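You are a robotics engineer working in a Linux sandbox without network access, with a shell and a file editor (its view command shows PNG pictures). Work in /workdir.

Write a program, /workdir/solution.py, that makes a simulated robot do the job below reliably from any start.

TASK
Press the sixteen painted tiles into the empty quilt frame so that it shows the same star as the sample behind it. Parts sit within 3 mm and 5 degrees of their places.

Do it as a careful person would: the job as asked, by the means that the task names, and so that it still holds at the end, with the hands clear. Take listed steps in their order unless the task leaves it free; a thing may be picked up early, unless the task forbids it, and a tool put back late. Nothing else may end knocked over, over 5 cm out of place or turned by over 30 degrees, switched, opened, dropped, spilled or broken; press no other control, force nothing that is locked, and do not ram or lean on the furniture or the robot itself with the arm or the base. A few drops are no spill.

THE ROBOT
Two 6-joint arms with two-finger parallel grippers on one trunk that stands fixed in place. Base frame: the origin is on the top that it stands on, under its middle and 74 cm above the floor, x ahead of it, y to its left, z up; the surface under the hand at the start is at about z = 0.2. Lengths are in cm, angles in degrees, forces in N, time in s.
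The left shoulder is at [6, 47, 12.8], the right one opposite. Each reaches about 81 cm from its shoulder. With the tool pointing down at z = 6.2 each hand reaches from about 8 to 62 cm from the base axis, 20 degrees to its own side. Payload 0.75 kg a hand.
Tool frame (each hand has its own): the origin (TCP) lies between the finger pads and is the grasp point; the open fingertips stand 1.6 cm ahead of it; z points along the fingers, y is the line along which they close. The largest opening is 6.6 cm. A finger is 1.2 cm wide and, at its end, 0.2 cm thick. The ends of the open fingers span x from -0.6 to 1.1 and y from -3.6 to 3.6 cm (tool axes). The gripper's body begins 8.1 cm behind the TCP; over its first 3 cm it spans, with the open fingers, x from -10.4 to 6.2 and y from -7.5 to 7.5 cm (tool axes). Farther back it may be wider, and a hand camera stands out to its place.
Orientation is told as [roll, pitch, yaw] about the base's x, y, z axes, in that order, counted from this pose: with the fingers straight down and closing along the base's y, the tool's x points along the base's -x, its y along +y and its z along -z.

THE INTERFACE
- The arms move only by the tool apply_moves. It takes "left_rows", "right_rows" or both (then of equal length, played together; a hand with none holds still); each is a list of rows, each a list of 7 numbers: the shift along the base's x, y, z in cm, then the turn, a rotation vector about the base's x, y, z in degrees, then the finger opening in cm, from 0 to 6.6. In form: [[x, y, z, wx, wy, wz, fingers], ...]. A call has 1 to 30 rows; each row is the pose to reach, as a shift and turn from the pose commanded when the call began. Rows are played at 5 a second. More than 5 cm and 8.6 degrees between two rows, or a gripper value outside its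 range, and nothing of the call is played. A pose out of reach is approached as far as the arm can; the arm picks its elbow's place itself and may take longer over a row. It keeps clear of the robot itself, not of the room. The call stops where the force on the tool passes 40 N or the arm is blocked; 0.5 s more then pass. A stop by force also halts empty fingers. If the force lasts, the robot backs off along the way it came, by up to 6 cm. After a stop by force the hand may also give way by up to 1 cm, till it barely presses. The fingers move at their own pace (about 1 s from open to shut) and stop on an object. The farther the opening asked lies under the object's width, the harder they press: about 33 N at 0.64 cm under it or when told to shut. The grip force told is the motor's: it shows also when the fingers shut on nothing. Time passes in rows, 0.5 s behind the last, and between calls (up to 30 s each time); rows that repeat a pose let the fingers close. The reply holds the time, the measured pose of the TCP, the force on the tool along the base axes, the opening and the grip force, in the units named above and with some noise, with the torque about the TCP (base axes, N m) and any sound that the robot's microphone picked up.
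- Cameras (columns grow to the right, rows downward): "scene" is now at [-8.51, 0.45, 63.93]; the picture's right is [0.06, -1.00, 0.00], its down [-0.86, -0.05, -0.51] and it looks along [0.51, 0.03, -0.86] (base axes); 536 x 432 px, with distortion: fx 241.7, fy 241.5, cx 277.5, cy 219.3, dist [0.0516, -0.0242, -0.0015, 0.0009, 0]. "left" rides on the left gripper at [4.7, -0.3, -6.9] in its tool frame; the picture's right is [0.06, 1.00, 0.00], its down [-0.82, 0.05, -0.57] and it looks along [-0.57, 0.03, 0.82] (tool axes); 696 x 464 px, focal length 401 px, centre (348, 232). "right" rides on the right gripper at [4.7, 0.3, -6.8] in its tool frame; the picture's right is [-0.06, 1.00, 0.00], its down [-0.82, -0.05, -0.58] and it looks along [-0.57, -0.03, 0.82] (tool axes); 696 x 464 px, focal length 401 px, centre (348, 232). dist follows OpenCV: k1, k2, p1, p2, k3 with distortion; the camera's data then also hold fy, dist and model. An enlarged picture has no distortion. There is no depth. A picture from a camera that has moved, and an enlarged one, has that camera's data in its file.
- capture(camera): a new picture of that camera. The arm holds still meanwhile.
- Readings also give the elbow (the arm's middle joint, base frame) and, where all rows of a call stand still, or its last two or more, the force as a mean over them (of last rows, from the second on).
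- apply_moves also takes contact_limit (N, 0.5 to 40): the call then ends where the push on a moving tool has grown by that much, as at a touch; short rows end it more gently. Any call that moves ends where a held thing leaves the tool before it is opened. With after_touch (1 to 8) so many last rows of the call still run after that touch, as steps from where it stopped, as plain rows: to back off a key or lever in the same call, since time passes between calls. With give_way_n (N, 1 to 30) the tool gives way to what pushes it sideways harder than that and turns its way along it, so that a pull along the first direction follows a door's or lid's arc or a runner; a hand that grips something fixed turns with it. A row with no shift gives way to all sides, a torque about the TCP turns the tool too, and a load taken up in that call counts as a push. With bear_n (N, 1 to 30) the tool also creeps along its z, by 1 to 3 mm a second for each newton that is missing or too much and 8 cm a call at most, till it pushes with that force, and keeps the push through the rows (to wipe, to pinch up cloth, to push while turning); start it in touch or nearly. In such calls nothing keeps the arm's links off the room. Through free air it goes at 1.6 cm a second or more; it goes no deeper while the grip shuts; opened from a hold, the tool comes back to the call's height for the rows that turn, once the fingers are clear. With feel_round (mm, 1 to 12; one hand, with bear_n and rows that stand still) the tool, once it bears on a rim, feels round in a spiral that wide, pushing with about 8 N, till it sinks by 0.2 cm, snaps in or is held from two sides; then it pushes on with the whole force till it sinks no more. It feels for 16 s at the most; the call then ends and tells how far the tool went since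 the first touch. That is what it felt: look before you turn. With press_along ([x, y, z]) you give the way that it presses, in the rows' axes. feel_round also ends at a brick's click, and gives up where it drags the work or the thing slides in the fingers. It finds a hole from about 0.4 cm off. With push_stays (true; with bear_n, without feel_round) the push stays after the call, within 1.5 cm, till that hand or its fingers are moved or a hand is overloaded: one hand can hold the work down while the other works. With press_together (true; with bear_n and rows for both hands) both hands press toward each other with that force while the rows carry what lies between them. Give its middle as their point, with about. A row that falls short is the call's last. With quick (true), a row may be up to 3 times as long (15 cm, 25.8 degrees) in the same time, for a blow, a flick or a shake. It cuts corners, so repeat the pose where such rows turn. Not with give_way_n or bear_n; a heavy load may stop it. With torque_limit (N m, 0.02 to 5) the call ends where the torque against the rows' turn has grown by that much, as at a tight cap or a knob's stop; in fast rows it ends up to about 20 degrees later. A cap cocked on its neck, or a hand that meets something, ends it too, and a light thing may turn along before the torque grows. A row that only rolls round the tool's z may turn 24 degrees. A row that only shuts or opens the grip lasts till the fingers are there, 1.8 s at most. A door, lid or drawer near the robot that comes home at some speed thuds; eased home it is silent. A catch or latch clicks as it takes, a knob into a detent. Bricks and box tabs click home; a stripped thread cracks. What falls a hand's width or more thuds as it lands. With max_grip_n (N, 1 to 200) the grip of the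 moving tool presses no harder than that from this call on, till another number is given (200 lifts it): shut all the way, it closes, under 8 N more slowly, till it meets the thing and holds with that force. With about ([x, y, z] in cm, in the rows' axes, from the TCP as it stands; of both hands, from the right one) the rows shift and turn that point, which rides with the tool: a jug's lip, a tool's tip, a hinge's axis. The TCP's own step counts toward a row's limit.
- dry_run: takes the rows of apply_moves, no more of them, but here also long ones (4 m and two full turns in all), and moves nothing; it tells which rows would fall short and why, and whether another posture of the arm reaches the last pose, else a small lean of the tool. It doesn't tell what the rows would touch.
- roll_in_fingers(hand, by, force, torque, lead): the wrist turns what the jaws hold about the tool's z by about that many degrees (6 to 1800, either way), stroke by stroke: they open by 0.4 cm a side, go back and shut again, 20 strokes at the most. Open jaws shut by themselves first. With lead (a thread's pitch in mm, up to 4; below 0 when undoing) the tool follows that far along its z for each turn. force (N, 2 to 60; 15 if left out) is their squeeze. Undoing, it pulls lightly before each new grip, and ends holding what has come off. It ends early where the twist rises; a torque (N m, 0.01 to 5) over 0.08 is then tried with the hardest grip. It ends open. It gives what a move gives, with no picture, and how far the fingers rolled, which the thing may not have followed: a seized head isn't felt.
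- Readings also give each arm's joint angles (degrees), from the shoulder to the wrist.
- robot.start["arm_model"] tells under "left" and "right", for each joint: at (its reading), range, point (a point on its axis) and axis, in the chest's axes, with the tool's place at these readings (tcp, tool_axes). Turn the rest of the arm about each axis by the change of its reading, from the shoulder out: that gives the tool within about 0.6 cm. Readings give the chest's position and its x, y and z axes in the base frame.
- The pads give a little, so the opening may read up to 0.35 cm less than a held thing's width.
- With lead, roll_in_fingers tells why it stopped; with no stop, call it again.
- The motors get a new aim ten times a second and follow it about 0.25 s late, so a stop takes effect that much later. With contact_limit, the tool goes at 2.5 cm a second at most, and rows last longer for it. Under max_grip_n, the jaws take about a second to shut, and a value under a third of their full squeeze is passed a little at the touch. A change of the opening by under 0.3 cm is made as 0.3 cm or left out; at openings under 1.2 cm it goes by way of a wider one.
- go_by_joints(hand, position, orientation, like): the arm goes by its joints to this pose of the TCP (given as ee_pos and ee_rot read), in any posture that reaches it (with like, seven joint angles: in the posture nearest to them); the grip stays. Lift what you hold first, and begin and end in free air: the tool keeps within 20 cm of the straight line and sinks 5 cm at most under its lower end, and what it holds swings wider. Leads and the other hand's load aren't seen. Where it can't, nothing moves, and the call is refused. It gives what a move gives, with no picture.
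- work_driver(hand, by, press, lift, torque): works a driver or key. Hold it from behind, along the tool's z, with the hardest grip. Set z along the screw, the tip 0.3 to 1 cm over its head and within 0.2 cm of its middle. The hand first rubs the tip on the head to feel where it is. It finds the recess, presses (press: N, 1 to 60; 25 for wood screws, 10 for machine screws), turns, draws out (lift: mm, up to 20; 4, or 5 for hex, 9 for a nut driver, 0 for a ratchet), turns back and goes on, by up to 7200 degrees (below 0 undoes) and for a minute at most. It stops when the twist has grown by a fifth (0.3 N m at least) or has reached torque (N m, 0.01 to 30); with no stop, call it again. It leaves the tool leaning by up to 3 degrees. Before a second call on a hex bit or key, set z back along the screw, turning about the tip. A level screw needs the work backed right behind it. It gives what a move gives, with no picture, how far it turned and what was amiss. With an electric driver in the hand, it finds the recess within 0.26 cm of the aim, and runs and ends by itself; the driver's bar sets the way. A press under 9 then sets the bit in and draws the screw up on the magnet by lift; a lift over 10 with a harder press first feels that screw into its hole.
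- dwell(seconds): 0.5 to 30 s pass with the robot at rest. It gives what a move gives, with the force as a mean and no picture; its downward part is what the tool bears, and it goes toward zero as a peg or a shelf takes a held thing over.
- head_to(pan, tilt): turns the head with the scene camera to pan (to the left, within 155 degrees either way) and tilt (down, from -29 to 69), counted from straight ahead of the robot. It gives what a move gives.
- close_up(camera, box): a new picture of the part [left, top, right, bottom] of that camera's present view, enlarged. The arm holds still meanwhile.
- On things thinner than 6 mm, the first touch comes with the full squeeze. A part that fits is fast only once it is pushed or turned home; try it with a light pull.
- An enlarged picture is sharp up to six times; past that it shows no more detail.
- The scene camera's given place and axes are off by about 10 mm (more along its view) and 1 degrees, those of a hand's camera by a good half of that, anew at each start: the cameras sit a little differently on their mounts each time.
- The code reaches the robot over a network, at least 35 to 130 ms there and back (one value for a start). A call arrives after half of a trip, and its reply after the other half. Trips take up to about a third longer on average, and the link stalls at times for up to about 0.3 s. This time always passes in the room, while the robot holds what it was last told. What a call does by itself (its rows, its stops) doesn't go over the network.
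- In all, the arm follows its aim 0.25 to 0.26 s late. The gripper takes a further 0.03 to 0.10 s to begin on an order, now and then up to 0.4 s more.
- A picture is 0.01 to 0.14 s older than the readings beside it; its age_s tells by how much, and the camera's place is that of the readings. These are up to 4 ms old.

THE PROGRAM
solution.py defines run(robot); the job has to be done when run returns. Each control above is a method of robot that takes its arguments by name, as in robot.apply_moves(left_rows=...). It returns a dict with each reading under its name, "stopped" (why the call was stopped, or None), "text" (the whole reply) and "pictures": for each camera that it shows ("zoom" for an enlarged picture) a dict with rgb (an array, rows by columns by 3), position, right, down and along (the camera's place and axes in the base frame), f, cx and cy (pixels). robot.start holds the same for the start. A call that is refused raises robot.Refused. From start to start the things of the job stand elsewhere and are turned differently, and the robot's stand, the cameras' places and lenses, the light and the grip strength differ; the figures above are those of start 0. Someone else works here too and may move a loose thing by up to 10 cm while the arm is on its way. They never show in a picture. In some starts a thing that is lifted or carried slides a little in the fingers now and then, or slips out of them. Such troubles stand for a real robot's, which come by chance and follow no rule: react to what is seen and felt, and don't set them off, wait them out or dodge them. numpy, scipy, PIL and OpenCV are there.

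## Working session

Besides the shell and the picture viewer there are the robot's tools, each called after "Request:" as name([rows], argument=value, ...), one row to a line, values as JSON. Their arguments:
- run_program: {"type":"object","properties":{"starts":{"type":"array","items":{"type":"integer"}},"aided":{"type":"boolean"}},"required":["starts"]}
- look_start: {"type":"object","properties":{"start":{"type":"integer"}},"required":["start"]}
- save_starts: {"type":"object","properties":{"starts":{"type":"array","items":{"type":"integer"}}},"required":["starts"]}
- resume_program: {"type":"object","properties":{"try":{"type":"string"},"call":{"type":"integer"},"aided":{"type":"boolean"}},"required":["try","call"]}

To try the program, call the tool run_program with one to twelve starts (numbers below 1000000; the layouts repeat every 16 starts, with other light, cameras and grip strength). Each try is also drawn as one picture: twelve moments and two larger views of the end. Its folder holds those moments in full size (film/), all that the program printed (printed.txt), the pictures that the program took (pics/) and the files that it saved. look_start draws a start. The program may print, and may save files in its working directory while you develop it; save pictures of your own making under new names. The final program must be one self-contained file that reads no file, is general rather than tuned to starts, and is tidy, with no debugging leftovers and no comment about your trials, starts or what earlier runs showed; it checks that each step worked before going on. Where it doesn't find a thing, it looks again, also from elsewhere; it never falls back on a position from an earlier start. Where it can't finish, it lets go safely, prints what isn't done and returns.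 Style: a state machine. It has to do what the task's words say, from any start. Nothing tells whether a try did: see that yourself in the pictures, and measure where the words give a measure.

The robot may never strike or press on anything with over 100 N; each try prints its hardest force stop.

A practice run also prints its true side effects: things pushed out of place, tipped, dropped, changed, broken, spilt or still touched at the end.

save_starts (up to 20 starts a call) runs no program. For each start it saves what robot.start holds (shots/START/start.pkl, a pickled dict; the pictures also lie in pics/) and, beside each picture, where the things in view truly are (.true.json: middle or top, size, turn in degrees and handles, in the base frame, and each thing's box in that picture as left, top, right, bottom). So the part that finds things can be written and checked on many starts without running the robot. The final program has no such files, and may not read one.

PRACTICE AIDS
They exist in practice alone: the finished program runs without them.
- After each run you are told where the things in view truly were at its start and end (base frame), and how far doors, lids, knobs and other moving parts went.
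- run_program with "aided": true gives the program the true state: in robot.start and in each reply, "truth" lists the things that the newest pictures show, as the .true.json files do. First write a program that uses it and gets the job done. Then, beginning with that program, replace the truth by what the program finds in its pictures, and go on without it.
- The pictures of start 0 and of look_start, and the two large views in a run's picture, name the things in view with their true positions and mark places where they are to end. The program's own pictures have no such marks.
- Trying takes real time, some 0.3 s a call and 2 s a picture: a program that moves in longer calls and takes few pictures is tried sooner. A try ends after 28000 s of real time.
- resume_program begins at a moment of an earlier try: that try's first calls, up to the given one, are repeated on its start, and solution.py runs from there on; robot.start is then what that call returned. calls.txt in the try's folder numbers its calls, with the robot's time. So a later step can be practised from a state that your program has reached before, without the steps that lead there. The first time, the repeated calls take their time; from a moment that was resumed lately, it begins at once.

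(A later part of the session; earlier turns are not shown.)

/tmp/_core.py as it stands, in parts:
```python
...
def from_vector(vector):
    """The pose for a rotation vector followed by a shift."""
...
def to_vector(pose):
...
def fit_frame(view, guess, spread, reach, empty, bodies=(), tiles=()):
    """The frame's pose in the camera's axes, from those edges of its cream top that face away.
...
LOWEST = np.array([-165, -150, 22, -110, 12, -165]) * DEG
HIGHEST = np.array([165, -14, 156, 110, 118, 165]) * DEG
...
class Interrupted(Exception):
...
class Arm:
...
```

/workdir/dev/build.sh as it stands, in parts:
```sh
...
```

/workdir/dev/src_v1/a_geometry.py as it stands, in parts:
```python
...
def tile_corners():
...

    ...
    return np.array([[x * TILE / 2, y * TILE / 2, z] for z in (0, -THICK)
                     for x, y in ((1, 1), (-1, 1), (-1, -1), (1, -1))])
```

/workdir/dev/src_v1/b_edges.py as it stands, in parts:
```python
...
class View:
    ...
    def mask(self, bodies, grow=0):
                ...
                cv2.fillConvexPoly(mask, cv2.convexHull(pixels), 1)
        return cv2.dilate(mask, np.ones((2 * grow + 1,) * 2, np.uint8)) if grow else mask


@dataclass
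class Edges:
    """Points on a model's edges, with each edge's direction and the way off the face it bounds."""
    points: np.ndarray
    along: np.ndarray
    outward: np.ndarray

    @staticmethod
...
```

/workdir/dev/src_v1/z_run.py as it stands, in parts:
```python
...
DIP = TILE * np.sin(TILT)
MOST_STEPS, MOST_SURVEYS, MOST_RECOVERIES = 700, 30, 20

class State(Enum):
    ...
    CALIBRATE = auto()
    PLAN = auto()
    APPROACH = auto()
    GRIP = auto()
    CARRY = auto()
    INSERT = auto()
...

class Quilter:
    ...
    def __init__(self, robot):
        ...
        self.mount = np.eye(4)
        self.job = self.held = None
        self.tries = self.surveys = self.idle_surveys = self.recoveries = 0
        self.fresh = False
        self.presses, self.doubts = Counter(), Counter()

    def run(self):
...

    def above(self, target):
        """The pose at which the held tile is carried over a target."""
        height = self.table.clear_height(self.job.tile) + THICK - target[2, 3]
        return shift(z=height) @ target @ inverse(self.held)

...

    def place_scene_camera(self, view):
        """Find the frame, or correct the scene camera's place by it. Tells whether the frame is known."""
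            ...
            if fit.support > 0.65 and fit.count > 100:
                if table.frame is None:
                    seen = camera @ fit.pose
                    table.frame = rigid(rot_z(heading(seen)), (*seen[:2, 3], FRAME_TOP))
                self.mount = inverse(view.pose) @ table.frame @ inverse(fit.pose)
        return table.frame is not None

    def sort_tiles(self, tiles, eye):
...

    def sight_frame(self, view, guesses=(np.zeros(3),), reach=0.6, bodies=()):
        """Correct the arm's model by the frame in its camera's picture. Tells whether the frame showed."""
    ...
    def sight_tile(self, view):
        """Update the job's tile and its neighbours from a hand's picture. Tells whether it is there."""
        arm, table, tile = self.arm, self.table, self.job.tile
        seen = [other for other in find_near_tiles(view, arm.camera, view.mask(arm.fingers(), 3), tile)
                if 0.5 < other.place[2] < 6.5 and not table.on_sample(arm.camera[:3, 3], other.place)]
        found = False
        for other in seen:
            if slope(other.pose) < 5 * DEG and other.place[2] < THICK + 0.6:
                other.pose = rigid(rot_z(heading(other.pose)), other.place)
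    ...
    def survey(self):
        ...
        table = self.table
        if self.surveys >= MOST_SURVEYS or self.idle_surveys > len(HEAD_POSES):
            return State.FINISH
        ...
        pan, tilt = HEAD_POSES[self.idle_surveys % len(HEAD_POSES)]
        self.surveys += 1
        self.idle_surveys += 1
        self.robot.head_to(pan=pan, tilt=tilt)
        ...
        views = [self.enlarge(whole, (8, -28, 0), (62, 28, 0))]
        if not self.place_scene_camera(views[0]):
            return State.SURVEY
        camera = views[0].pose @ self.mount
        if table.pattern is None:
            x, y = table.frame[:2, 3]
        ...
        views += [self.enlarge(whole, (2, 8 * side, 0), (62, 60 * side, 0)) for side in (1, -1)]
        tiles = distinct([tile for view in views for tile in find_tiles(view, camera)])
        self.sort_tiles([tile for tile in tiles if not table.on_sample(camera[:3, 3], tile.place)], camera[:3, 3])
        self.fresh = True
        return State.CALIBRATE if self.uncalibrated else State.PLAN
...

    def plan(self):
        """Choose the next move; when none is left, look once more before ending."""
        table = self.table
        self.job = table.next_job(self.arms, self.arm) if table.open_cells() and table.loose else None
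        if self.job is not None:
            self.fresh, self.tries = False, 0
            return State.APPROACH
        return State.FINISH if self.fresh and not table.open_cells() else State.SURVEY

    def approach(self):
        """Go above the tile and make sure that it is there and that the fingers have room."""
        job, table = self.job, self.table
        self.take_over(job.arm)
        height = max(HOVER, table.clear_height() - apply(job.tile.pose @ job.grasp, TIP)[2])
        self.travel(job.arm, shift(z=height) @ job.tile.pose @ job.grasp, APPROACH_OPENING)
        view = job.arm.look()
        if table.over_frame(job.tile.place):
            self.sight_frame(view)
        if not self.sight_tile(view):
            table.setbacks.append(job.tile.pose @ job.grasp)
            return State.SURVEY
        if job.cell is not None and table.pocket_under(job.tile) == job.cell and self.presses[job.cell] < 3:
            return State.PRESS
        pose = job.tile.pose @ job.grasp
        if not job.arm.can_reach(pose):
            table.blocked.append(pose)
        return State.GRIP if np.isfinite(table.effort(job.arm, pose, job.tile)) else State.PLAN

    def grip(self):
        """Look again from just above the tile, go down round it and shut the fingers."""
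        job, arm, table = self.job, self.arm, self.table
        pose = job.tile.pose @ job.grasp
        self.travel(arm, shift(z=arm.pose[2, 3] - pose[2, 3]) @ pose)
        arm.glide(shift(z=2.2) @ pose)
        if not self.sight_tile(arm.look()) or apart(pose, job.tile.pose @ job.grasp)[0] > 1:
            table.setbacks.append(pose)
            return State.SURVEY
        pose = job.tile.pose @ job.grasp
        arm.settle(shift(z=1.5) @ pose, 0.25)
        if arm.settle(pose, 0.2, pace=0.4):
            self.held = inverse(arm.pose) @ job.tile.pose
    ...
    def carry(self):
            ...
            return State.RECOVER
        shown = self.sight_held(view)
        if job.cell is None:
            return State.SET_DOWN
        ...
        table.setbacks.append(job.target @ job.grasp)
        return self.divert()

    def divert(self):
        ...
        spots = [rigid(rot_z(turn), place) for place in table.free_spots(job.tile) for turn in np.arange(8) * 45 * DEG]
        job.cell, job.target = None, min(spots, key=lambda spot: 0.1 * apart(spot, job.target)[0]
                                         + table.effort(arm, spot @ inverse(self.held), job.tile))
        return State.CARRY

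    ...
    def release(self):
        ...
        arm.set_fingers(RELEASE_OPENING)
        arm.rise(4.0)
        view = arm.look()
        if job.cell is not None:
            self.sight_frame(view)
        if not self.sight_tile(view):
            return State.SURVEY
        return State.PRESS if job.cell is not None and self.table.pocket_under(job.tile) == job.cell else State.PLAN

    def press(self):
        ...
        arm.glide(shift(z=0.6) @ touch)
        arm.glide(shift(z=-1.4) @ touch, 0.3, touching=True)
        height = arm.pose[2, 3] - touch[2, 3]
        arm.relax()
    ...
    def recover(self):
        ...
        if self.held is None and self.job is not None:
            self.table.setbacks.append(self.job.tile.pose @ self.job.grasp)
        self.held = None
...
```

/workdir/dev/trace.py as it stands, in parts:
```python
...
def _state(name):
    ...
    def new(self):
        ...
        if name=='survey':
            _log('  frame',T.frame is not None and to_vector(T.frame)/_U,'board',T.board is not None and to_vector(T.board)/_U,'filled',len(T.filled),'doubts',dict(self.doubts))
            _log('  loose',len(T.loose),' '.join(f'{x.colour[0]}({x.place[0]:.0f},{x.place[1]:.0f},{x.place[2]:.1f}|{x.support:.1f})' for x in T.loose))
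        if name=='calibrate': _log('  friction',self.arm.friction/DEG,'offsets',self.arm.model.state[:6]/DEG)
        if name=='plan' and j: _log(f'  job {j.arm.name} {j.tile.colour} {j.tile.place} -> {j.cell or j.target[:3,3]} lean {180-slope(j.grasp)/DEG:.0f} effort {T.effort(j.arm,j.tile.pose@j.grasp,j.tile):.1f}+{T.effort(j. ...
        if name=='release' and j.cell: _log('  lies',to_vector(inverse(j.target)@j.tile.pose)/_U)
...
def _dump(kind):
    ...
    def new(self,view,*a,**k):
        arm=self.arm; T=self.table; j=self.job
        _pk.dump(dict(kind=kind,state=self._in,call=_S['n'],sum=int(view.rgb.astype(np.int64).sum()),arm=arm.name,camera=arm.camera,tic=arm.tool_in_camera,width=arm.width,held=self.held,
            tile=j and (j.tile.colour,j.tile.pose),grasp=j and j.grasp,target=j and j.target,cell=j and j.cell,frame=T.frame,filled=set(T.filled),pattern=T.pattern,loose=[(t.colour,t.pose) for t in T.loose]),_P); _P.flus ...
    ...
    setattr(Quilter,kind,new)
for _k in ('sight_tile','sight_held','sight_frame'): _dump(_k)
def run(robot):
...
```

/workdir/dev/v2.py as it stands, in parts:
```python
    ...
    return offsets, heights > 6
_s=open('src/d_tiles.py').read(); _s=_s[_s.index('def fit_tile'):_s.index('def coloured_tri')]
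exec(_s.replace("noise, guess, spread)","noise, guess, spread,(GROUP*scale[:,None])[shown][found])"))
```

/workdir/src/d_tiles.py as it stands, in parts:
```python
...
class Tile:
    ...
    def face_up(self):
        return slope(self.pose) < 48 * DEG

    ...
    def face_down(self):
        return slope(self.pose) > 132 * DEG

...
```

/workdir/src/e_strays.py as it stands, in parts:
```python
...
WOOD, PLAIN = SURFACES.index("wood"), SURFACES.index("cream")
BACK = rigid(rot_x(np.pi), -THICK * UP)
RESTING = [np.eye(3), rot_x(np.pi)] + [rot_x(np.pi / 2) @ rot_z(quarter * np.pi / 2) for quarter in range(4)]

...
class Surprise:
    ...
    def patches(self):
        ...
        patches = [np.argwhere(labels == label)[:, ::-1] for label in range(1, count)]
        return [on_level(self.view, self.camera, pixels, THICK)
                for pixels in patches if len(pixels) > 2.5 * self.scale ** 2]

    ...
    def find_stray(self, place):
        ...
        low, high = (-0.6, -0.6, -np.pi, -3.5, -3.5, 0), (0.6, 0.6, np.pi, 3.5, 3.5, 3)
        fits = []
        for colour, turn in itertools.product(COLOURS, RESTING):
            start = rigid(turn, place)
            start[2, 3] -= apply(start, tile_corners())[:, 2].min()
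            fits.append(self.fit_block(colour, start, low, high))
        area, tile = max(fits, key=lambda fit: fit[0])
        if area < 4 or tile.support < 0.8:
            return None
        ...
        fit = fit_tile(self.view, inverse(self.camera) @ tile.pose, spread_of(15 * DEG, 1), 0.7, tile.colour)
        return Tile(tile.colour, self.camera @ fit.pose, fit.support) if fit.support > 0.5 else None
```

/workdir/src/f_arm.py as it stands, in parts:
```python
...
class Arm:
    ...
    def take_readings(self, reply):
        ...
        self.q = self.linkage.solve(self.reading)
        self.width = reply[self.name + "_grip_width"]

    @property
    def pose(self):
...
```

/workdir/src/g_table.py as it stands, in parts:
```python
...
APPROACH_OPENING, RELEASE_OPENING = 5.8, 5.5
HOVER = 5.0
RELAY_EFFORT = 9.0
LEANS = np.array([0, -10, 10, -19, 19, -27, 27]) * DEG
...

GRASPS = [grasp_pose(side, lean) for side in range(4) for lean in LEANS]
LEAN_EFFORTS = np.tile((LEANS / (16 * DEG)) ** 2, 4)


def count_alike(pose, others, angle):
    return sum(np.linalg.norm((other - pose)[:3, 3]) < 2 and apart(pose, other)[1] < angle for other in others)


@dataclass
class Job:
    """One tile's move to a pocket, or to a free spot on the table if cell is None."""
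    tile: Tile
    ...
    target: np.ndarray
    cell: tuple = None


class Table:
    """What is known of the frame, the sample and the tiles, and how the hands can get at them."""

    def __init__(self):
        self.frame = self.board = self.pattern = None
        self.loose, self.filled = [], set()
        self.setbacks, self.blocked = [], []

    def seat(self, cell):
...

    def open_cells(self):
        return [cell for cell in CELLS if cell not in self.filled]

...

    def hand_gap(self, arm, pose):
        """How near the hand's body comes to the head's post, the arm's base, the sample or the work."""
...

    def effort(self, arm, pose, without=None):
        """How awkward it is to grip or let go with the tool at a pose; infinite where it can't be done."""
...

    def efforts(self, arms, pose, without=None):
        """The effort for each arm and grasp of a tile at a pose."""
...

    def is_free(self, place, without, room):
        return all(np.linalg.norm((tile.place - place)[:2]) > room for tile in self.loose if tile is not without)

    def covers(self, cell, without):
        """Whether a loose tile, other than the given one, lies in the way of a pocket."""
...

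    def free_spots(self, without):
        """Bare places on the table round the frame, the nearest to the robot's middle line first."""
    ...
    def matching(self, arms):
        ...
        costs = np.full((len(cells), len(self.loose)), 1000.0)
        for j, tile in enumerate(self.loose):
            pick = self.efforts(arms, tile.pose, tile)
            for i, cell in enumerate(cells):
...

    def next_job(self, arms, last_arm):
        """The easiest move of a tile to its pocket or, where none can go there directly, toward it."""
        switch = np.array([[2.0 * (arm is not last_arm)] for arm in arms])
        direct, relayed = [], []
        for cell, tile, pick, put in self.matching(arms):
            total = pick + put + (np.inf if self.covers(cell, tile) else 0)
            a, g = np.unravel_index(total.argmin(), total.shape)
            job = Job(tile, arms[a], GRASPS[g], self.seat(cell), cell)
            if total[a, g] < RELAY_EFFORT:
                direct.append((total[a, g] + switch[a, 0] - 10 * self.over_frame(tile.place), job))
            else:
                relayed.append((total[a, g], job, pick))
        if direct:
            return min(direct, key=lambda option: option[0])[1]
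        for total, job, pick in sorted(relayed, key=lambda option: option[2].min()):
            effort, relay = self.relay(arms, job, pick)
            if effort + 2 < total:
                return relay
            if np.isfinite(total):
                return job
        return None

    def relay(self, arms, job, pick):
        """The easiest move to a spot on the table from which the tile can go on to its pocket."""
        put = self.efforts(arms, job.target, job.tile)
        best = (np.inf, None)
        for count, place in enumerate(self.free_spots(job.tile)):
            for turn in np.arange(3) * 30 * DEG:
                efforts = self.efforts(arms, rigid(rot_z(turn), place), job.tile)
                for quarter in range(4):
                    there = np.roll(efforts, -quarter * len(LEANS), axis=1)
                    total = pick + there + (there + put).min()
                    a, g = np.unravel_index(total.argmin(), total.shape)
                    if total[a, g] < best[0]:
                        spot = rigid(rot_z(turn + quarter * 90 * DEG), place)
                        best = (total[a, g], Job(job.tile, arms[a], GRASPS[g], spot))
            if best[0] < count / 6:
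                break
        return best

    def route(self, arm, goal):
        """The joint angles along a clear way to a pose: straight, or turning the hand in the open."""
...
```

```bash
cd /workdir; python3 - <<'E'
def edit(p,pairs):
    s=open(p).read()
    for a,b in pairs:
        assert s.count(a)==1,(p,a,s.count(a))
        s=s.replace(a,b)
    open(p,'w').write(s)
def between(p,start,end,new):
    s=open(p).read(); i=s.index(start); j=s.index(end,i); open(p,'w').write(s[:i]+new+s[j:])

edit('src/a_geometry.py',[('''                     for x, y in ((1, 1), (-1, 1), (-1, -1), (1, -1))])
''','''                     for x, y in ((1, 1), (-1, 1), (-1, -1), (1, -1))])


def resting(turn, place):
    """The pose of a tile that is turned so, with its centre over a place and its lowest corner on the table."""
    pose = rigid(turn, place) @ shift(z=THICK / 2)
    return shift(z=-apply(pose, tile_corners())[:, 2].min()) @ pose
''')])
edit('src/e_strays.py',[('''        fits = []
        for colour, turn in itertools.product(COLOURS, RESTING):
            start = rigid(turn, place)
            start[2, 3] -= apply(start, tile_corners())[:, 2].min()
            fits.append(self.fit_block(colour, start, low, high))
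        area, tile = max(fits, key=lambda fit: fit[0])
''','''        area, tile = max((self.fit_block(colour, resting(turn, place), low, high)
                          for colour in COLOURS for turn in RESTING_TURNS), key=lambda fit: fit[0])
'''),('RESTING = [','RESTING_TURNS = ['),('BACK = rigid(rot_x(np.pi), -THICK * UP)\n',''),
('''fit.support) if fit.support > 0.5 else None
''','''fit.support) if fit.support > 0.5 else None

    def find_again(self, tile):
        """The pose of a tile that shows its back, sought near where it was seen before, or None."""
        bounds = np.array([0.1, 0.1, 0.3, 1.5, 1.5, 0.8])
        area, seen = self.fit_block(COLOURS[0], tile.pose, -bounds, bounds)
        return seen.pose if area > 10 and seen.support > 0.8 else None
''')])
edit('src/d_tiles.py',[('slope(self.pose) < 48 * DEG','slope(self.pose) < 55 * DEG'),('slope(self.pose) > 132 * DEG','slope(self.pose) > 135 * DEG')])
edit('src/f_arm.py',[('''        self.width = reply[self.name + "_grip_width"]
''','''        self.width = reply[self.name + "_grip_width"]
        self.upward_force = reply[self.name + "_contact_force"][2]
''')])

p='src/g_table.py'
between(p,'GRASPS = [','def count_alike','''GRASPS = [grasp_pose(side, lean) for side in range(4) for lean in LEANS]
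LEAN_EFFORTS = np.tile((LEANS / (16 * DEG)) ** 2, 4)
STAND_OFFS = [grasp @ shift(4, 0, -11) for grasp in GRASPS]
# A tile on its face is gripped with the hand leaning one way, and stood on edge with it leaning the other.
BACK = rigid(rot_x(np.pi), -THICK * UP)
TURNING_GRASPS = [BACK @ rigid(place=0.9 * SIDES[side]) @ grasp_pose(side, 31 * DEG) for side in range(4)]
TURNED_TOOL = rot_y(-48 * DEG) @ TOOL_DOWN


''')
edit(p,[('''    """One tile's move to a pocket, or to a free spot on the table if cell is None."""''','''    """One tile's move to a pocket or, if cell is None, on the table; a pushed tile isn't gripped."""'''),
('''    cell: tuple = None
''','''    cell: tuple = None
    pushed: bool = False

    @property
    def start(self):
        """The tool's pose at the tile."""
        return self.tile.pose @ self.grasp
'''),
('''        self.loose, self.filled = [], set()
        self.setbacks, self.blocked = [], []
''','''        self.loose, self.strays, self.filled = [], [], set()
        self.setbacks, self.blocked = [], []
'''),
('''    def open_cells(self):
''','''    def tiles(self, without=None):
        """All known tiles, loose or home, but one."""
        return [tile for tile in self.loose if tile is not without] \\
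            + [Tile(self.pattern[cell][0], self.seat(cell)) for cell in self.filled]

    def open_cells(self):
''')])
between(p,'    def hand_gap(','    def effort(','''    def gap(self, points, without=None):
        """How near points come to the table, the frame or any tile but one."""
        half = FRAME_SIDE / 2
        gaps = [points[:, 2].min(), box_gap(apply(inverse(self.frame), points), (-half, -half, -5), (half, half, 0))]
        gaps += [box_gap(apply(inverse(tile.pose), points), (-TILE / 2, -TILE / 2, -THICK), (TILE / 2, TILE / 2, 0))
                 for tile in self.tiles(without) if ((points - tile.place) ** 2).sum(1).min() < 7 ** 2]
        return min(gaps)

    def hand_gap(self, arm, pose):
        """How near the hand's body comes to the head's post, the arm's base, the sample or the work."""
        points = apply(pose, HAND_POINTS)
        gaps = [np.hypot(*points[:, :2].T).min() - 4.5, np.hypot(*(points - arm.linkage.shoulder)[:, :2].T).min() - 7.5]
        if self.board is not None:
            gaps.append(box_gap(apply(inverse(self.board), points), (-16, -14.5, -25), (21, 14.5, 0)))
            if points[:, 2].min() < 9:
                gaps.append(self.gap(points) - 0.7)
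        return min(gaps)

    def finger_gap(self, pose, without):
        """How near the open fingers come to anything but one tile; over the frame they may graze its top."""
        return self.gap(apply(pose, FINGER_POINTS) + 0.35 * self.over_frame(pose[:3, 3], -1) * UP, without)

''')
between(p,'    def efforts(','    def is_free(','''    def efforts(self, arms, pose, without=None, grasps=GRASPS):
        """The effort for each arm and grasp of a tile at a pose."""
        return np.array([[self.effort(arm, pose @ grasp, without) for grasp in grasps] for arm in arms]) \\
            + LEAN_EFFORTS / 2

    def easiest(self, arms, pose, without=None, grasps=GRASPS):
        """The least effort of these, with its arm and the tool's pose."""
        efforts = self.efforts(arms, pose, without, grasps)
        a, g = np.unravel_index(efforts.argmin(), efforts.shape)
        return efforts[a, g], arms[a], pose @ grasps[g]

''')
between(p,'    def covers(','    def free_spots(','''    def near_pocket(self, place, cell):
        return self.over_frame(place, 1.5) and np.linalg.norm((place - self.seat(cell)[:3, 3])[:2]) < 7

''')
edit(p,[('''        for j, tile in enumerate(self.loose):
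            pick''','''        for j, tile in enumerate(self.loose):
            pick''')])
between(p,'    def next_job(','    def route(','''    def next_job(self, arms, last_arm):
        """Right a fallen tile, else place a tile, else push one that the fingers can't get round."""
        for tile in self.loose:
            if tile.colour is None:
                job = self.turning(arms, tile) if tile.face_down else self.pushing(arms, tile)
                if job is not None:
                    return job
        pairs = self.matching(arms)
        stuck = [tile for _, tile, pick, _ in pairs if np.isinf(pick.min())]
        stuck += [tile for tile in self.loose if tile.face_down]
        return self.placing(arms, last_arm, pairs) or next(filter(None, (self.pushing(arms, tile) for tile in stuck)), None)

    def placing(self, arms, last_arm, pairs):
        """The easiest move of a tile to its pocket or, where none can go there directly, toward it."""
        switch = np.array([[2.0 * (arm is not last_arm)] for arm in arms])
        direct, relayed = [], []
        for cell, tile, pick, put in pairs:
            covered = any(self.near_pocket(other.place, cell) for other in self.loose if other is not tile)
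            total = pick + put + (np.inf if covered else 0)
            a, g = np.unravel_index(total.argmin(), total.shape)
            job = Job(tile, arms[a], GRASPS[g], self.seat(cell), cell)
            if total[a, g] < RELAY_EFFORT:
                direct.append((total[a, g] + switch[a, 0] - 10 * self.over_frame(tile.place), job))
            elif not covered or self.over_frame(tile.place, 1.5):
                relayed.append((total[a, g], job, pick, put))
        if direct:
            return min(direct, key=lambda option: option[0])[1]
        for total, job, pick, put in sorted(relayed, key=lambda option: option[2].min()):
            effort, relay = self.relay(arms, job.tile, pick, put.clip(max=20) if self.over_frame(job.tile.place, 1.5) else put)
            if effort + 2 < total:
                return relay
            if np.isfinite(total):
                return job
        return None

    def relay(self, arms, tile, pick, put):
        """The easiest move to a spot on the table from which the tile can go on to its pocket."""
        best = (np.inf, None)
        for count, place in enumerate(self.free_spots(tile) if np.isfinite(pick.min() + put.min()) else ()):
            for turn in np.arange(3) * 30 * DEG:
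                efforts = self.efforts(arms, rigid(rot_z(turn), place), tile)
                for quarter in range(4):
                    there = np.roll(efforts, -quarter * len(LEANS), axis=1)
                    total = pick + there + (there + put).min()
                    a, g = np.unravel_index(total.argmin(), total.shape)
                    if total[a, g] < best[0]:
                        spot = rigid(rot_z(turn + quarter * 90 * DEG), place)
                        best = (total[a, g], Job(tile, arms[a], GRASPS[g], spot))
            if best[0] < count / 6:
                break
        return best

    def turning(self, arms, tile):
        """The easiest way to stand a tile that lies on its face on its edge, at a free spot."""
        pick, arm, grasp = min(((self.effort(arm, tile.pose @ grasp, tile), arm, grasp)
                                for arm in arms for grasp in TURNING_GRASPS), key=lambda option: option[0])
        if np.isinf(pick):
            return None
        spots = [resting(rot_z(turn) @ TURNED_TOOL @ grasp[:3, :3].T, place)
                 for place in self.free_spots(tile) for turn in np.arange(12) * 30 * DEG]
        put, spot = self.easiest_spot(arm, tile, grasp, spots)
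        return Job(tile, arm, grasp, spot) if np.isfinite(put) else None

    def easiest_spot(self, arm, tile, grasp, spots):
        """The pose among these at which a gripped tile is most easily set down, with its effort."""
        return min(((self.effort(arm, spot @ grasp, tile) + 0.05 * np.linalg.norm(spot[:3, 3] - tile.place), spot)
                    for spot in spots), key=lambda option: option[0], default=(np.inf, None))

    def pushing(self, arms, tile):
        """The easiest push that topples a standing tile on its back, or shoves a lying one toward the open."""
        ways = [rot_z(eighth * 45 * DEG)[:, 0] for eighth in range(8)]
        if not tile.face_up and not tile.face_down:
            ways = [-unit(tile.pose[:3, 2] * (1, 1, 0))]
        corners, spots = apply(tile.pose, tile_corners()) - tile.place, self.free_spots(tile)
        best = (np.inf, None)
        for way in ways:
            behind = tile.place + ((corners @ way).min() - 2) * way + corners[:, 2].max() * UP
            effort, arm, pose = self.easiest(arms, rigid(rot_z(np.arctan2(way[1], way[0])), behind))
            effort += min((np.linalg.norm(tile.place + 4 * way - spot) for spot in spots), default=0)
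            if effort < best[0] and np.isfinite(self.effort(arm, rigid(place=STROKE * way) @ pose + rigid(0, HOVER * UP) - rigid(0), tile)):
                best = (effort, Job(tile, arm, inverse(tile.pose) @ pose, rigid(place=STROKE * way) @ tile.pose, pushed=True))
        return best[1]

''')
edit(p,[('HOVER = 5.0\n','HOVER, STROKE = 5.0, 5.0\n'),
('''            if effort < best[0] and np.isfinite(self.effort(arm, rigid(place=STROKE * way) @ pose + rigid(0, HOVER * UP) - rigid(0), tile)):
                best = (effort, Job(tile, arm, inverse(tile.pose) @ pose, rigid(place=STROKE * way) @ tile.pose, pushed=True))
''','''            stroke = rigid(place=STROKE * way)
            if effort < best[0] and np.isfinite(self.effort(arm, stroke @ pose, tile)):
                best = (effort, Job(tile, arm, inverse(tile.pose) @ pose, stroke @ tile.pose, pushed=True))
''')])

p='src/z_run.py'
edit(p,[('MOST_STEPS, MOST_SURVEYS, MOST_RECOVERIES = 700, 30, 20','PRESS_FORCE = 18.0\nMOST_STEPS, MOST_IDLE_SURVEYS, MOST_RECOVERIES = 700, 12, 20'),
('''    PLAN = auto()
''','''    PLAN = auto()
    INSPECT = auto()
    NUDGE = auto()
'''),
('''        self.job = self.held = None
        self.tries = self.surveys = self.idle_surveys = self.recoveries = 0
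        self.fresh = False
        self.presses, self.doubts = Counter(), Counter()
''','''        self.job = self.held = self.fixtures = None
        self.tries = self.idle_surveys = self.recoveries = 0
        self.fresh = False
        self.presses, self.rechecked, self.missed = Counter(), set(), []
'''),
('''    def above(self, target):
        """The pose at which the held tile is carried over a target."""
        height = self.table.clear_height(self.job.tile) + THICK - target[2, 3]
''','''    def hover(self, opening):
        """Bring the job's arm above the place where its job starts."""
        job = self.job
        self.take_over(job.arm)
        height = max(HOVER, self.table.clear_height() - apply(job.start, TIP)[2])
        self.travel(job.arm, shift(z=height) @ job.start, opening)

    def above(self, target):
        """The pose at which the held tile is carried over a target."""
        height = self.table.clear_height(self.job.tile) - apply(target, tile_corners())[:, 2].min()
''')])
between(p,'    def place_scene_camera(','    def sight_frame(','''    def find_frame(self, view):
        """Find the empty frame, and by it how the scene camera truly sits on its mount."""
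        guess = search_frame(view, view.pose)
        if guess is not None:
            fit = fit_frame(view, inverse(view.pose) @ guess, spread_of(1.5 * DEG, 1.5), 1.0, CELLS)
            if fit.support > 0.75:
                place = on_level(view, view.pose, view.project(fit.pose[:3, 3]), FRAME_TOP)
                self.table.frame = rigid(rot_z(heading(view.pose @ fit.pose)), place)
                self.mount = inverse(view.pose) @ self.table.frame @ inverse(fit.pose)

    def scene_camera(self, view):
        """The scene camera's true pose, corrected by the frame in its picture."""
        table, camera = self.table, view.pose @ self.mount
        fit = fit_frame(view, inverse(camera) @ table.frame, spread_of(0.5 * DEG, 0.5), 0.45, CELLS,
                        tiles=table.seated_poses())
        return table.frame @ inverse(fit.pose) if fit.support > 0.7 and fit.count > 100 else camera

    def map_tiles(self, views, camera):
        """Note the tiles that lie flat or in their pockets and, if any are missing, where strays may be."""
        table = self.table
        tiles = [tile for tile in distinct([tile for view in views for tile in find_tiles(view, camera)])
                 if slope(tile.pose) < 6 * DEG and not table.over_frame(tile.place, 2)
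                 and not table.on_sample(camera[:3, 3], tile.place)]
        shown = {cell for cell in CELLS
                 if paint_share(views[0], inverse(camera) @ table.seat(cell), table.pattern[cell][0])[0] > 0.7}
        tiles += [Tile(table.pattern[cell][0], table.seat(cell)) for cell in shown - table.filled]
        table.loose = [tile for tile in tiles if all(np.linalg.norm((tile.place - place)[:2]) > 1.5 for place in self.missed)]
        table.strays = []
        if self.fixtures is None:
            self.fixtures = np.concatenate([np.zeros((0, 3))] + self.odd_patches(views, camera, np.zeros((0, 3))))
        elif len(table.loose) + len(table.filled & shown) < len(CELLS):
            for patch in sorted(self.odd_patches(views, camera, self.fixtures), key=len, reverse=True):
                place = patch.mean(0)
                if 4 < place[0] < 62 and abs(place[1]) < 48 and not table.on_sample(camera[:3, 3], place) \\
                        and all(np.linalg.norm(place - stray[:3, 3]) > 3.5 for stray in table.strays):
                    table.strays.append(rigid(place=place))
        for cell in table.filled - shown - self.rechecked:
            if not any(table.near_pocket(stray[:3, 3], cell) for stray in table.strays):
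                self.rechecked.add(cell)
                table.filled.remove(cell)
                table.loose.append(Tile(table.pattern[cell][0], table.seat(cell)))

    def odd_patches(self, views, camera, fixtures):
        """The patches of wood or paint that are neither the frame, known tiles nor the given fixtures."""
        return [patch for view in views for patch in Surprise(
            view, camera, self.table.frame, self.table.tiles(), view.spots(apply(inverse(camera), fixtures), 0.8)).patches()]

    def hand_surprise(self, view, without=None):
        arm = self.arm
        return Surprise(view, arm.camera, self.table.frame, self.table.tiles(without), view.mask(arm.fingers(), 3))

''')
edit(p,[('''        arm, table, tile = self.arm, self.table, self.job.tile
        seen = [other''','''        arm, table, tile = self.arm, self.table, self.job.tile
        if tile.face_down:
            pose = self.hand_surprise(view, tile).find_again(tile)
            tile.pose = tile.pose if pose is None else pose
            return pose is not None
        seen = [other'''),
('''        if self.surveys >= MOST_SURVEYS or self.idle_surveys > len(HEAD_POSES):''','''        if self.idle_surveys == MOST_IDLE_SURVEYS:'''),
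('''        self.surveys += 1
''',''),
('''        if not self.place_scene_camera(views[0]):
            return State.SURVEY
        camera = views[0].pose @ self.mount
''','''        if table.frame is None:
            self.find_frame(views[0])
        if table.frame is None:
            return State.SURVEY
        camera = self.scene_camera(views[0])
'''),
('''        tiles = distinct([tile for view in views for tile in find_tiles(view, camera)])
        self.sort_tiles([tile for tile in tiles if not table.on_sample(camera[:3, 3], tile.place)], camera[:3, 3])
''','''        self.map_tiles(views, camera)
''')])
between(p,'    def plan(self):','    def grip(self):','''    def plan(self):
        """Choose the next move; when none is left, look once more before ending."""
        table = self.table
        self.job = None
        if table.strays and len(table.tiles()) < len(CELLS):
            return State.INSPECT
        if table.open_cells() and table.loose:
            self.job = table.next_job(self.arms, self.arm)
        if self.job is not None:
            self.fresh, self.tries = False, 0
            return State.NUDGE if self.job.pushed else State.APPROACH
        return State.FINISH if self.fresh and not table.open_cells() else State.SURVEY

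    def inspect(self):
        """Look closely at a stray to see how it lies; a standing one must show one of its broad faces."""
        table = self.table
        stray = table.strays.pop(0)
        effort, arm, pose = table.easiest(self.arms, stray, grasps=STAND_OFFS)
        if np.isinf(effort):
            return State.PLAN
        self.take_over(arm)
        self.travel(arm, pose, OPEN)
        view = arm.look()
        if table.over_frame(stray[:3, 3], 3):
            self.sight_frame(view)
        tile = self.hand_surprise(view).find_stray(stray[:3, 3])
        if tile is None:
            return State.PLAN
        table.strays = [other for other in table.strays if np.linalg.norm((other[:3, 3] - tile.place)[:2]) > 4.5]
        if abs(tile.pose[:3, 2] @ unit(arm.camera[:3, 3] - tile.place)) < 0.12:
            table.setbacks.append(pose)
            table.strays.insert(0, slantwise(tile))
        else:
            table.loose.append(tile)
        return State.PLAN

    def nudge(self):
        """Push the tile with the shut fingertips; the next survey shows how it has come to lie."""
        job = self.job
        self.hover(SHUT)
        self.table.setbacks.append(job.start)
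        if job.arm.can_reach(job.start) and job.arm.settle(job.start, 0.4):
            job.arm.glide(job.target @ job.grasp, 0.4)
        return State.SURVEY

    def approach(self):
        """Go above the tile and make sure that it is there and that the fingers have room."""
        job, table = self.job, self.table
        self.hover(APPROACH_OPENING)
        view = job.arm.look()
        if table.over_frame(job.tile.place):
            self.sight_frame(view)
        if not self.sight_tile(view):
            table.setbacks.append(job.start)
            self.missed.append(job.tile.place)
            return State.SURVEY
        if job.cell is not None and table.pocket_under(job.tile) == job.cell and self.presses[job.cell] < 3:
            return State.PRESS
        if not job.arm.can_reach(job.start):
            table.blocked.append(job.start)
        return State.GRIP if np.isfinite(table.effort(job.arm, job.start, job.tile)) else State.PLAN

''')
edit(p,[('''        pose = job.tile.pose @ job.grasp
        self.travel(arm, shift(z=arm.pose[2, 3]''','''        pose = job.start
        self.travel(arm, shift(z=arm.pose[2, 3]'''),
('apart(pose, job.tile.pose @ job.grasp)[0] > 1','apart(pose, job.start)[0] > 1'),
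('''        pose = job.tile.pose @ job.grasp
        arm.settle(shift(z=1.5)''','''        pose = job.start
        arm.settle(shift(z=1.5)'''),
('''        shown = self.sight_held(view)
''','''        shown = job.tile.colour is not None and self.sight_held(view)
'''),
('''        job.cell, job.target = None, min(spots, key=lambda spot: 0.1 * apart(spot, job.target)[0]
                                         + table.effort(arm, spot @ inverse(self.held), job.tile))
''','''        job.cell, job.target = None, table.easiest_spot(arm, job.tile, inverse(self.held), spots)[1]
'''),
('''        arm.rise(4.0)
        view = arm.look()
''','''        arm.rise(4.0)
        if job.tile.colour is None:
            self.table.loose.remove(job.tile)
            self.table.strays.insert(0, slantwise(job.tile))
            return State.PLAN
        view = arm.look()
'''),
('''        arm.glide(shift(z=-1.4) @ touch, 0.3, touching=True)
''','''        for depth in (0.6, 1.0, 1.4):
            arm.glide(shift(z=-depth) @ touch, 0.3, touching=True)
            if arm.upward_force > PRESS_FORCE:
                break
'''),
('self.table.setbacks.append(self.job.tile.pose @ self.job.grasp)','self.table.setbacks.append(self.job.start)'),
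('''                self.divert()
''','''                if self.job.cell is not None:
                    self.divert()
''')])
edit('src/g_table.py',[('def count_alike','''def slantwise(tile):
    """A level pose at a standing tile, from whose four sides the tile is seen at a slant."""
    return rigid(rot_z(np.arctan2(tile.pose[1, 2], tile.pose[0, 2]) + 45 * DEG), tile.place)


def count_alike''')])
edit('src/b_edges.py',[('''if grow else mask
''','''if grow else mask

    def spots(self, points, radius):
        """The pixels within a radius of points given in the camera's axes."""
        mask = np.zeros(self.rgb.shape[:2], np.uint8)
        for point, pixel in zip(points, self.project(points)):
            if self.contains(pixel, -20):
                cv2.circle(mask, (round(pixel[0]), round(pixel[1])), round(radius * self.focal / point[2]), 1, -1)
        return mask
''')])
edit('src/e_strays.py',[('''        return [on_level(self.view, self.camera, pixels, THICK)
''','''        return [on_level(self.view, self.camera, pixels[::7], THICK)
''')])
E
dev/build.sh; grep -n "press " runs/016_start26/trace.txt | head -3
```

```text
38:     press 0.04 [-0.1, -2.9, 22.2]
76:     press 0.02 [-2.9, -5.7, 27.6]
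98:     press 0.0 [-4.8, -4.4, 34.1]
```

```bash
cd /workdir; cat > dev/t10.py <<'E'
exec(open('/workdir/dev/lib.py').read())
R=records('runs/016_start26')
class Rb: start=shot(10)
arms=[Arm(Rb,'left'),Arm(Rb,'right')]
T=Table(); T.frame=rigid(rot_z(0),(34,-3,1.55)); T.pattern=R[-1]['pattern']; T.board=from_vector(np.array([0,-62.6*DEG,0,59,0,14])); T.filled=set(CELLS[:14])
rng=np.random.default_rng(0); n=0; none=[]; t0=time.time()
def check(arm,path,held=None):
    path=np.array(path); P=[arm.model.pose(q) for q in path]
    beyond=np.maximum(LOWEST-path,path-HIGHEST).clip(0).max()/DEG
    jump=np.abs(np.diff(np.r_[[arm.q],path],axis=0)).max()/DEG
    low=min(apply(p@held,tile_corners())[:,2].min() for p in P) if held is not None else min(apply(p,TIP)[2] for p in P)
    return f'beyond {beyond:.0f} jump {jump:.0f} gap {min(T.hand_gap(arm,p) for p in P):.1f} low {low:.1f} minbend {path[:,4].min()/DEG:.0f}'
while n<24:
    p=np.array([rng.uniform(12,52),rng.uniform(-40,40),0]); on=T.over_frame(p,-2)
    if T.over_frame(p,3.3) and not on: continue
    n+=1
    t=Tile(None,shift(z=2.79*on)@resting(rot_z(rng.uniform(0,6.3))@rot_x(np.pi),p)); T.loose=[t]
    j=T.turning(arms,t)
    if j is None: print(p,'NONE', 'push',T.pushing(arms,t) is not None); continue
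    a=j.arm; a.q=a.model.joints(rigid(TOOL_DOWN,(25,47*a.side,25))); r0=check(a,T.route(a,shift(z=5)@j.start))
    a.q=a.model.joints(shift(z=4.8-2.79*on)@j.start); held=inverse(j.grasp)
    print(p[:2],a.name[0],f'{T.effort(a,j.start,t):.1f}+{T.effort(a,j.target@j.grasp,t):.1f}',j.target[:2,3],'|',r0,'|',check(a,T.route(a,shift(z=4.8)@j.target@j.grasp),held))
print(time.time()-t0)
E
python3 dev/t10.py
```

```text
[ 13.64 -38.68] r 2.4+1.3 [ 13.93 -30.  ] | beyond 0 jump 6 gap 0.8 low 6.2 minbend 82 | beyond 0 jump 10 gap 2.0 low 3.7 minbend 53
[41.18  3.49] l 0.0+1.3 [40.   17.07] | beyond 0 jump 6 gap 4.1 low 8.9 minbend 46 | beyond 0 jump 6 gap 6.2 low 3.7 minbend 48
[ 44.63 -39.78] r 0.0+1.3 [ 40.47 -33.81] | beyond 0 jump 6 gap 4.5 low 6.2 minbend 55 | beyond 0 jump 9 gap 6.2 low 3.7 minbend 38
[13.34 18.37] l 0.0+1.3 [13.93 18.  ] | beyond 0 jump 6 gap 4.1 low 6.2 minbend 43 | beyond 0 jump 8 gap 4.7 low 3.7 minbend 46
[23.99 -6.19] r 0.0+1.3 [13.81 -8.53] | beyond 0 jump 8 gap 4.0 low 8.9 minbend 92 | beyond 0 jump 6 gap 2.3 low 3.7 minbend 50
[16.97 13.65] l 0.0+1.3 [13.81 14.53] | beyond 0 jump 5 gap 3.0 low 6.2 minbend 51 | beyond 0 jump 7 gap 4.7 low 3.7 minbend 53
[36.62 -9.31] r 0.0+1.3 [ 37.   -23.07] | beyond 0 jump 5 gap 4.0 low 8.9 minbend 56 | beyond 0 jump 6 gap 6.2 low 3.7 minbend 56
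[51.23 14.84  0.  ] NONE push False
[39.54 -8.89] r 0.0+1.3 [ 40.   -23.07] | beyond 0 jump 7 gap 4.5 low 8.9 minbend 87 | beyond 0 jump 5 gap 6.2 low 3.7 minbend 58
[40.86  2.03] r 0.0+1.3 [ 40.   -23.07] | beyond 0 jump 6 gap 4.2 low 8.9 minbend 53 | beyond 0 jump 6 gap 6.2 low 3.7 minbend 55
[31.43 31.16] l 0.0+1.3 [31.47 30.81] | beyond 0 jump 5 gap 4.9 low 6.2 minbend 89 | beyond 0 jump 9 gap 6.2 low 3.7 minbend 55
[26.31  5.72] l 0.0+1.3 [25.   17.07] | beyond 0 jump 7 gap 3.7 low 8.9 minbend 82 | beyond 0 jump 6 gap 5.2 low 3.7 minbend 40
[ 35.77 -12.97] r 0.0+1.3 [ 37.   -23.07] | beyond 0 jump 6 gap 4.2 low 8.9 minbend 80 | beyond 0 jump 5 gap 6.2 low 3.7 minbend 56
[ 47.61 -21.83] r 0.3+1.3 [ 40.93 -24.  ] | beyond 0 jump 6 gap 4.3 low 6.2 minbend 28 | beyond 0 jump 6 gap 6.2 low 3.7 minbend 34
[15.36 26.61] l 0.0+1.3 [15.53 26.19] | beyond 0 jump 4 gap 2.6 low 6.2 minbend 73 | beyond 0 jump 11 gap 3.7 low 3.7 minbend 37
[21.57 30.12] l 0.0+1.3 [21.53 29.19] | beyond 0 jump 4 gap 3.6 low 6.2 minbend 76 | beyond 0 jump 10 gap 6.2 low 3.7 minbend 43
[ 25.44 -27.98] r 0.0+1.3 [ 25.81 -27.47] | beyond 0 jump 5 gap 3.4 low 6.2 minbend 57 | beyond 0 jump 11 gap 4.3 low 3.7 minbend 38
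[ 43.85 -21.55] r 0.1+1.3 [ 40.47 -23.19] | beyond 0 jump 6 gap 4.1 low 6.2 minbend 27 | beyond 0 jump 6 gap 6.2 low 3.7 minbend 30
[ 28.18 -24.12] r 0.0+1.3 [ 28.93 -24.  ] | beyond 0 jump 5 gap 3.8 low 6.2 minbend 63 | beyond 0 jump 6 gap 6.2 low 3.7 minbend 53
[ 38.88 -24.04] r 0.0+1.3 [ 37.93 -24.  ] | beyond 0 jump 6 gap 4.1 low 6.2 minbend 38 | beyond 0 jump 6 gap 6.2 low 3.7 minbend 41
[ 26.6  -31.56] r 0.0+1.3 [ 25.81 -30.47] | beyond 0 jump 5 gap 3.9 low 6.2 minbend 73 | beyond 0 jump 7 gap 6.2 low 3.8 minbend 58
[51.8  35.92] l 0.6+1.3 [40.93 33.  ] | beyond 0 jump 5 gap 4.2 low 6.2 minbend 79 | beyond 0 jump 18 gap 4.5 low 3.7 minbend 17
[42.31 -0.21] l 0.0+1.3 [40.   17.07] | beyond 0 jump 6 gap 4.2 low 8.9 minbend 49 | beyond 0 jump 11 gap 3.8 low 3.7 minbend 27
[43.43 -6.83] r 0.0+1.3 [ 40.   -23.07] | beyond 0 jump 6 gap 4.3 low 8.9 minbend 51 | beyond 0 jump 11 gap 3.1 low 3.7 minbend 29
9.933699607849121
```

```bash
cd /workdir; python3 - <<'E'
p='dev/trace.py'; s=open(p).read()
s=s.replace(""",'doubts',dict(self.doubts))""",""",'rechecked',self.rechecked,'strays',[x[:2,3] for x in T.strays])""")
s=s.replace("""            _log('  frame',T.frame is not None and to_vector(T.frame)/_U,'board',T.board is not None and to_vector(T.board)/_U,'filled'""","""            _log('  filled'""")
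s=s.replace("{j.tile.colour} {j.tile.place} ->","{j.tile.colour} {j.tile.place} slope {slope(j.tile.pose)/DEG:.0f} {'PUSH' if j.pushed else ''} ->")
s=s.replace("x.colour[0]","str(x.colour)[0]")
s=s.replace("_Q=[]\n","""_Q=[]
_wrap(Surprise,'find_stray',lambda s,r,p:_log('  stray',p,'->',r and f'{r.colour} {r.place} slope {slope(r.pose)/DEG:.0f} low {apply(r.pose,tile_corners())[:,2].min():.2f} sup {r.support:.2f}'))
_wrap(Surprise,'find_again',lambda s,r,t:_log('  again',r is not None and to_vector(inverse(t.pose)@r)/_U))
""")
s=s.replace("for _k in ('sight_tile','sight_held','sight_frame')","for _k in ('sight_tile','sight_held','sight_frame','hand_surprise')")
s=s.replace("state=self._in,","state=self._in,strays=list(T.strays),board=T.board,")
open(p,'w').write(s)
E
cat > dev/toss.py <<'E'


import random as _rn
MOST_RECOVERIES=60; MOST_STEPS=1000
_carry=Quilter.carry
def _toss(self):
    job,arm,T=self.job,self.arm,self.table
    if self.tries==0 and job.cell is not None and _S['p']<7 and _S.get('last_toss')!=len(T.filled) and _rn.random()<.5:
        _S['p']+=1; _S['last_toss']=len(T.filled); self._in='toss'
        self.lift_clear(arm)
        for _ in range(200):
            f=_rn.random()
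            place=arm.pose[:3,3]*(1-f)+job.target[:3,3]*f; place[2]=_rn.uniform(7.5,10.5)
            pose=rigid(rot_z(_rn.uniform(0,6.28))@rot_y(_rn.uniform(25,50)*DEG*_rn.choice((-1,1)))@TOOL_DOWN,place)
            if T.effort(arm,pose,job.tile)<2: break
        else: return _carry(self)
        self.travel(arm,pose); arm.set_fingers(6.2); _log('TOSS',job.tile.colour,place,round(slope(pose@self.held)/DEG))
        arm.rise(3); arm.set_fingers(SHUT)
        raise Interrupted('tossed')
    return _carry(self)
Quilter.carry=_toss
E
cat dev/trace.py dev/toss.py > /tmp/tail.py; dev/build.sh /tmp/tail.py
```

```text
(no output)
```

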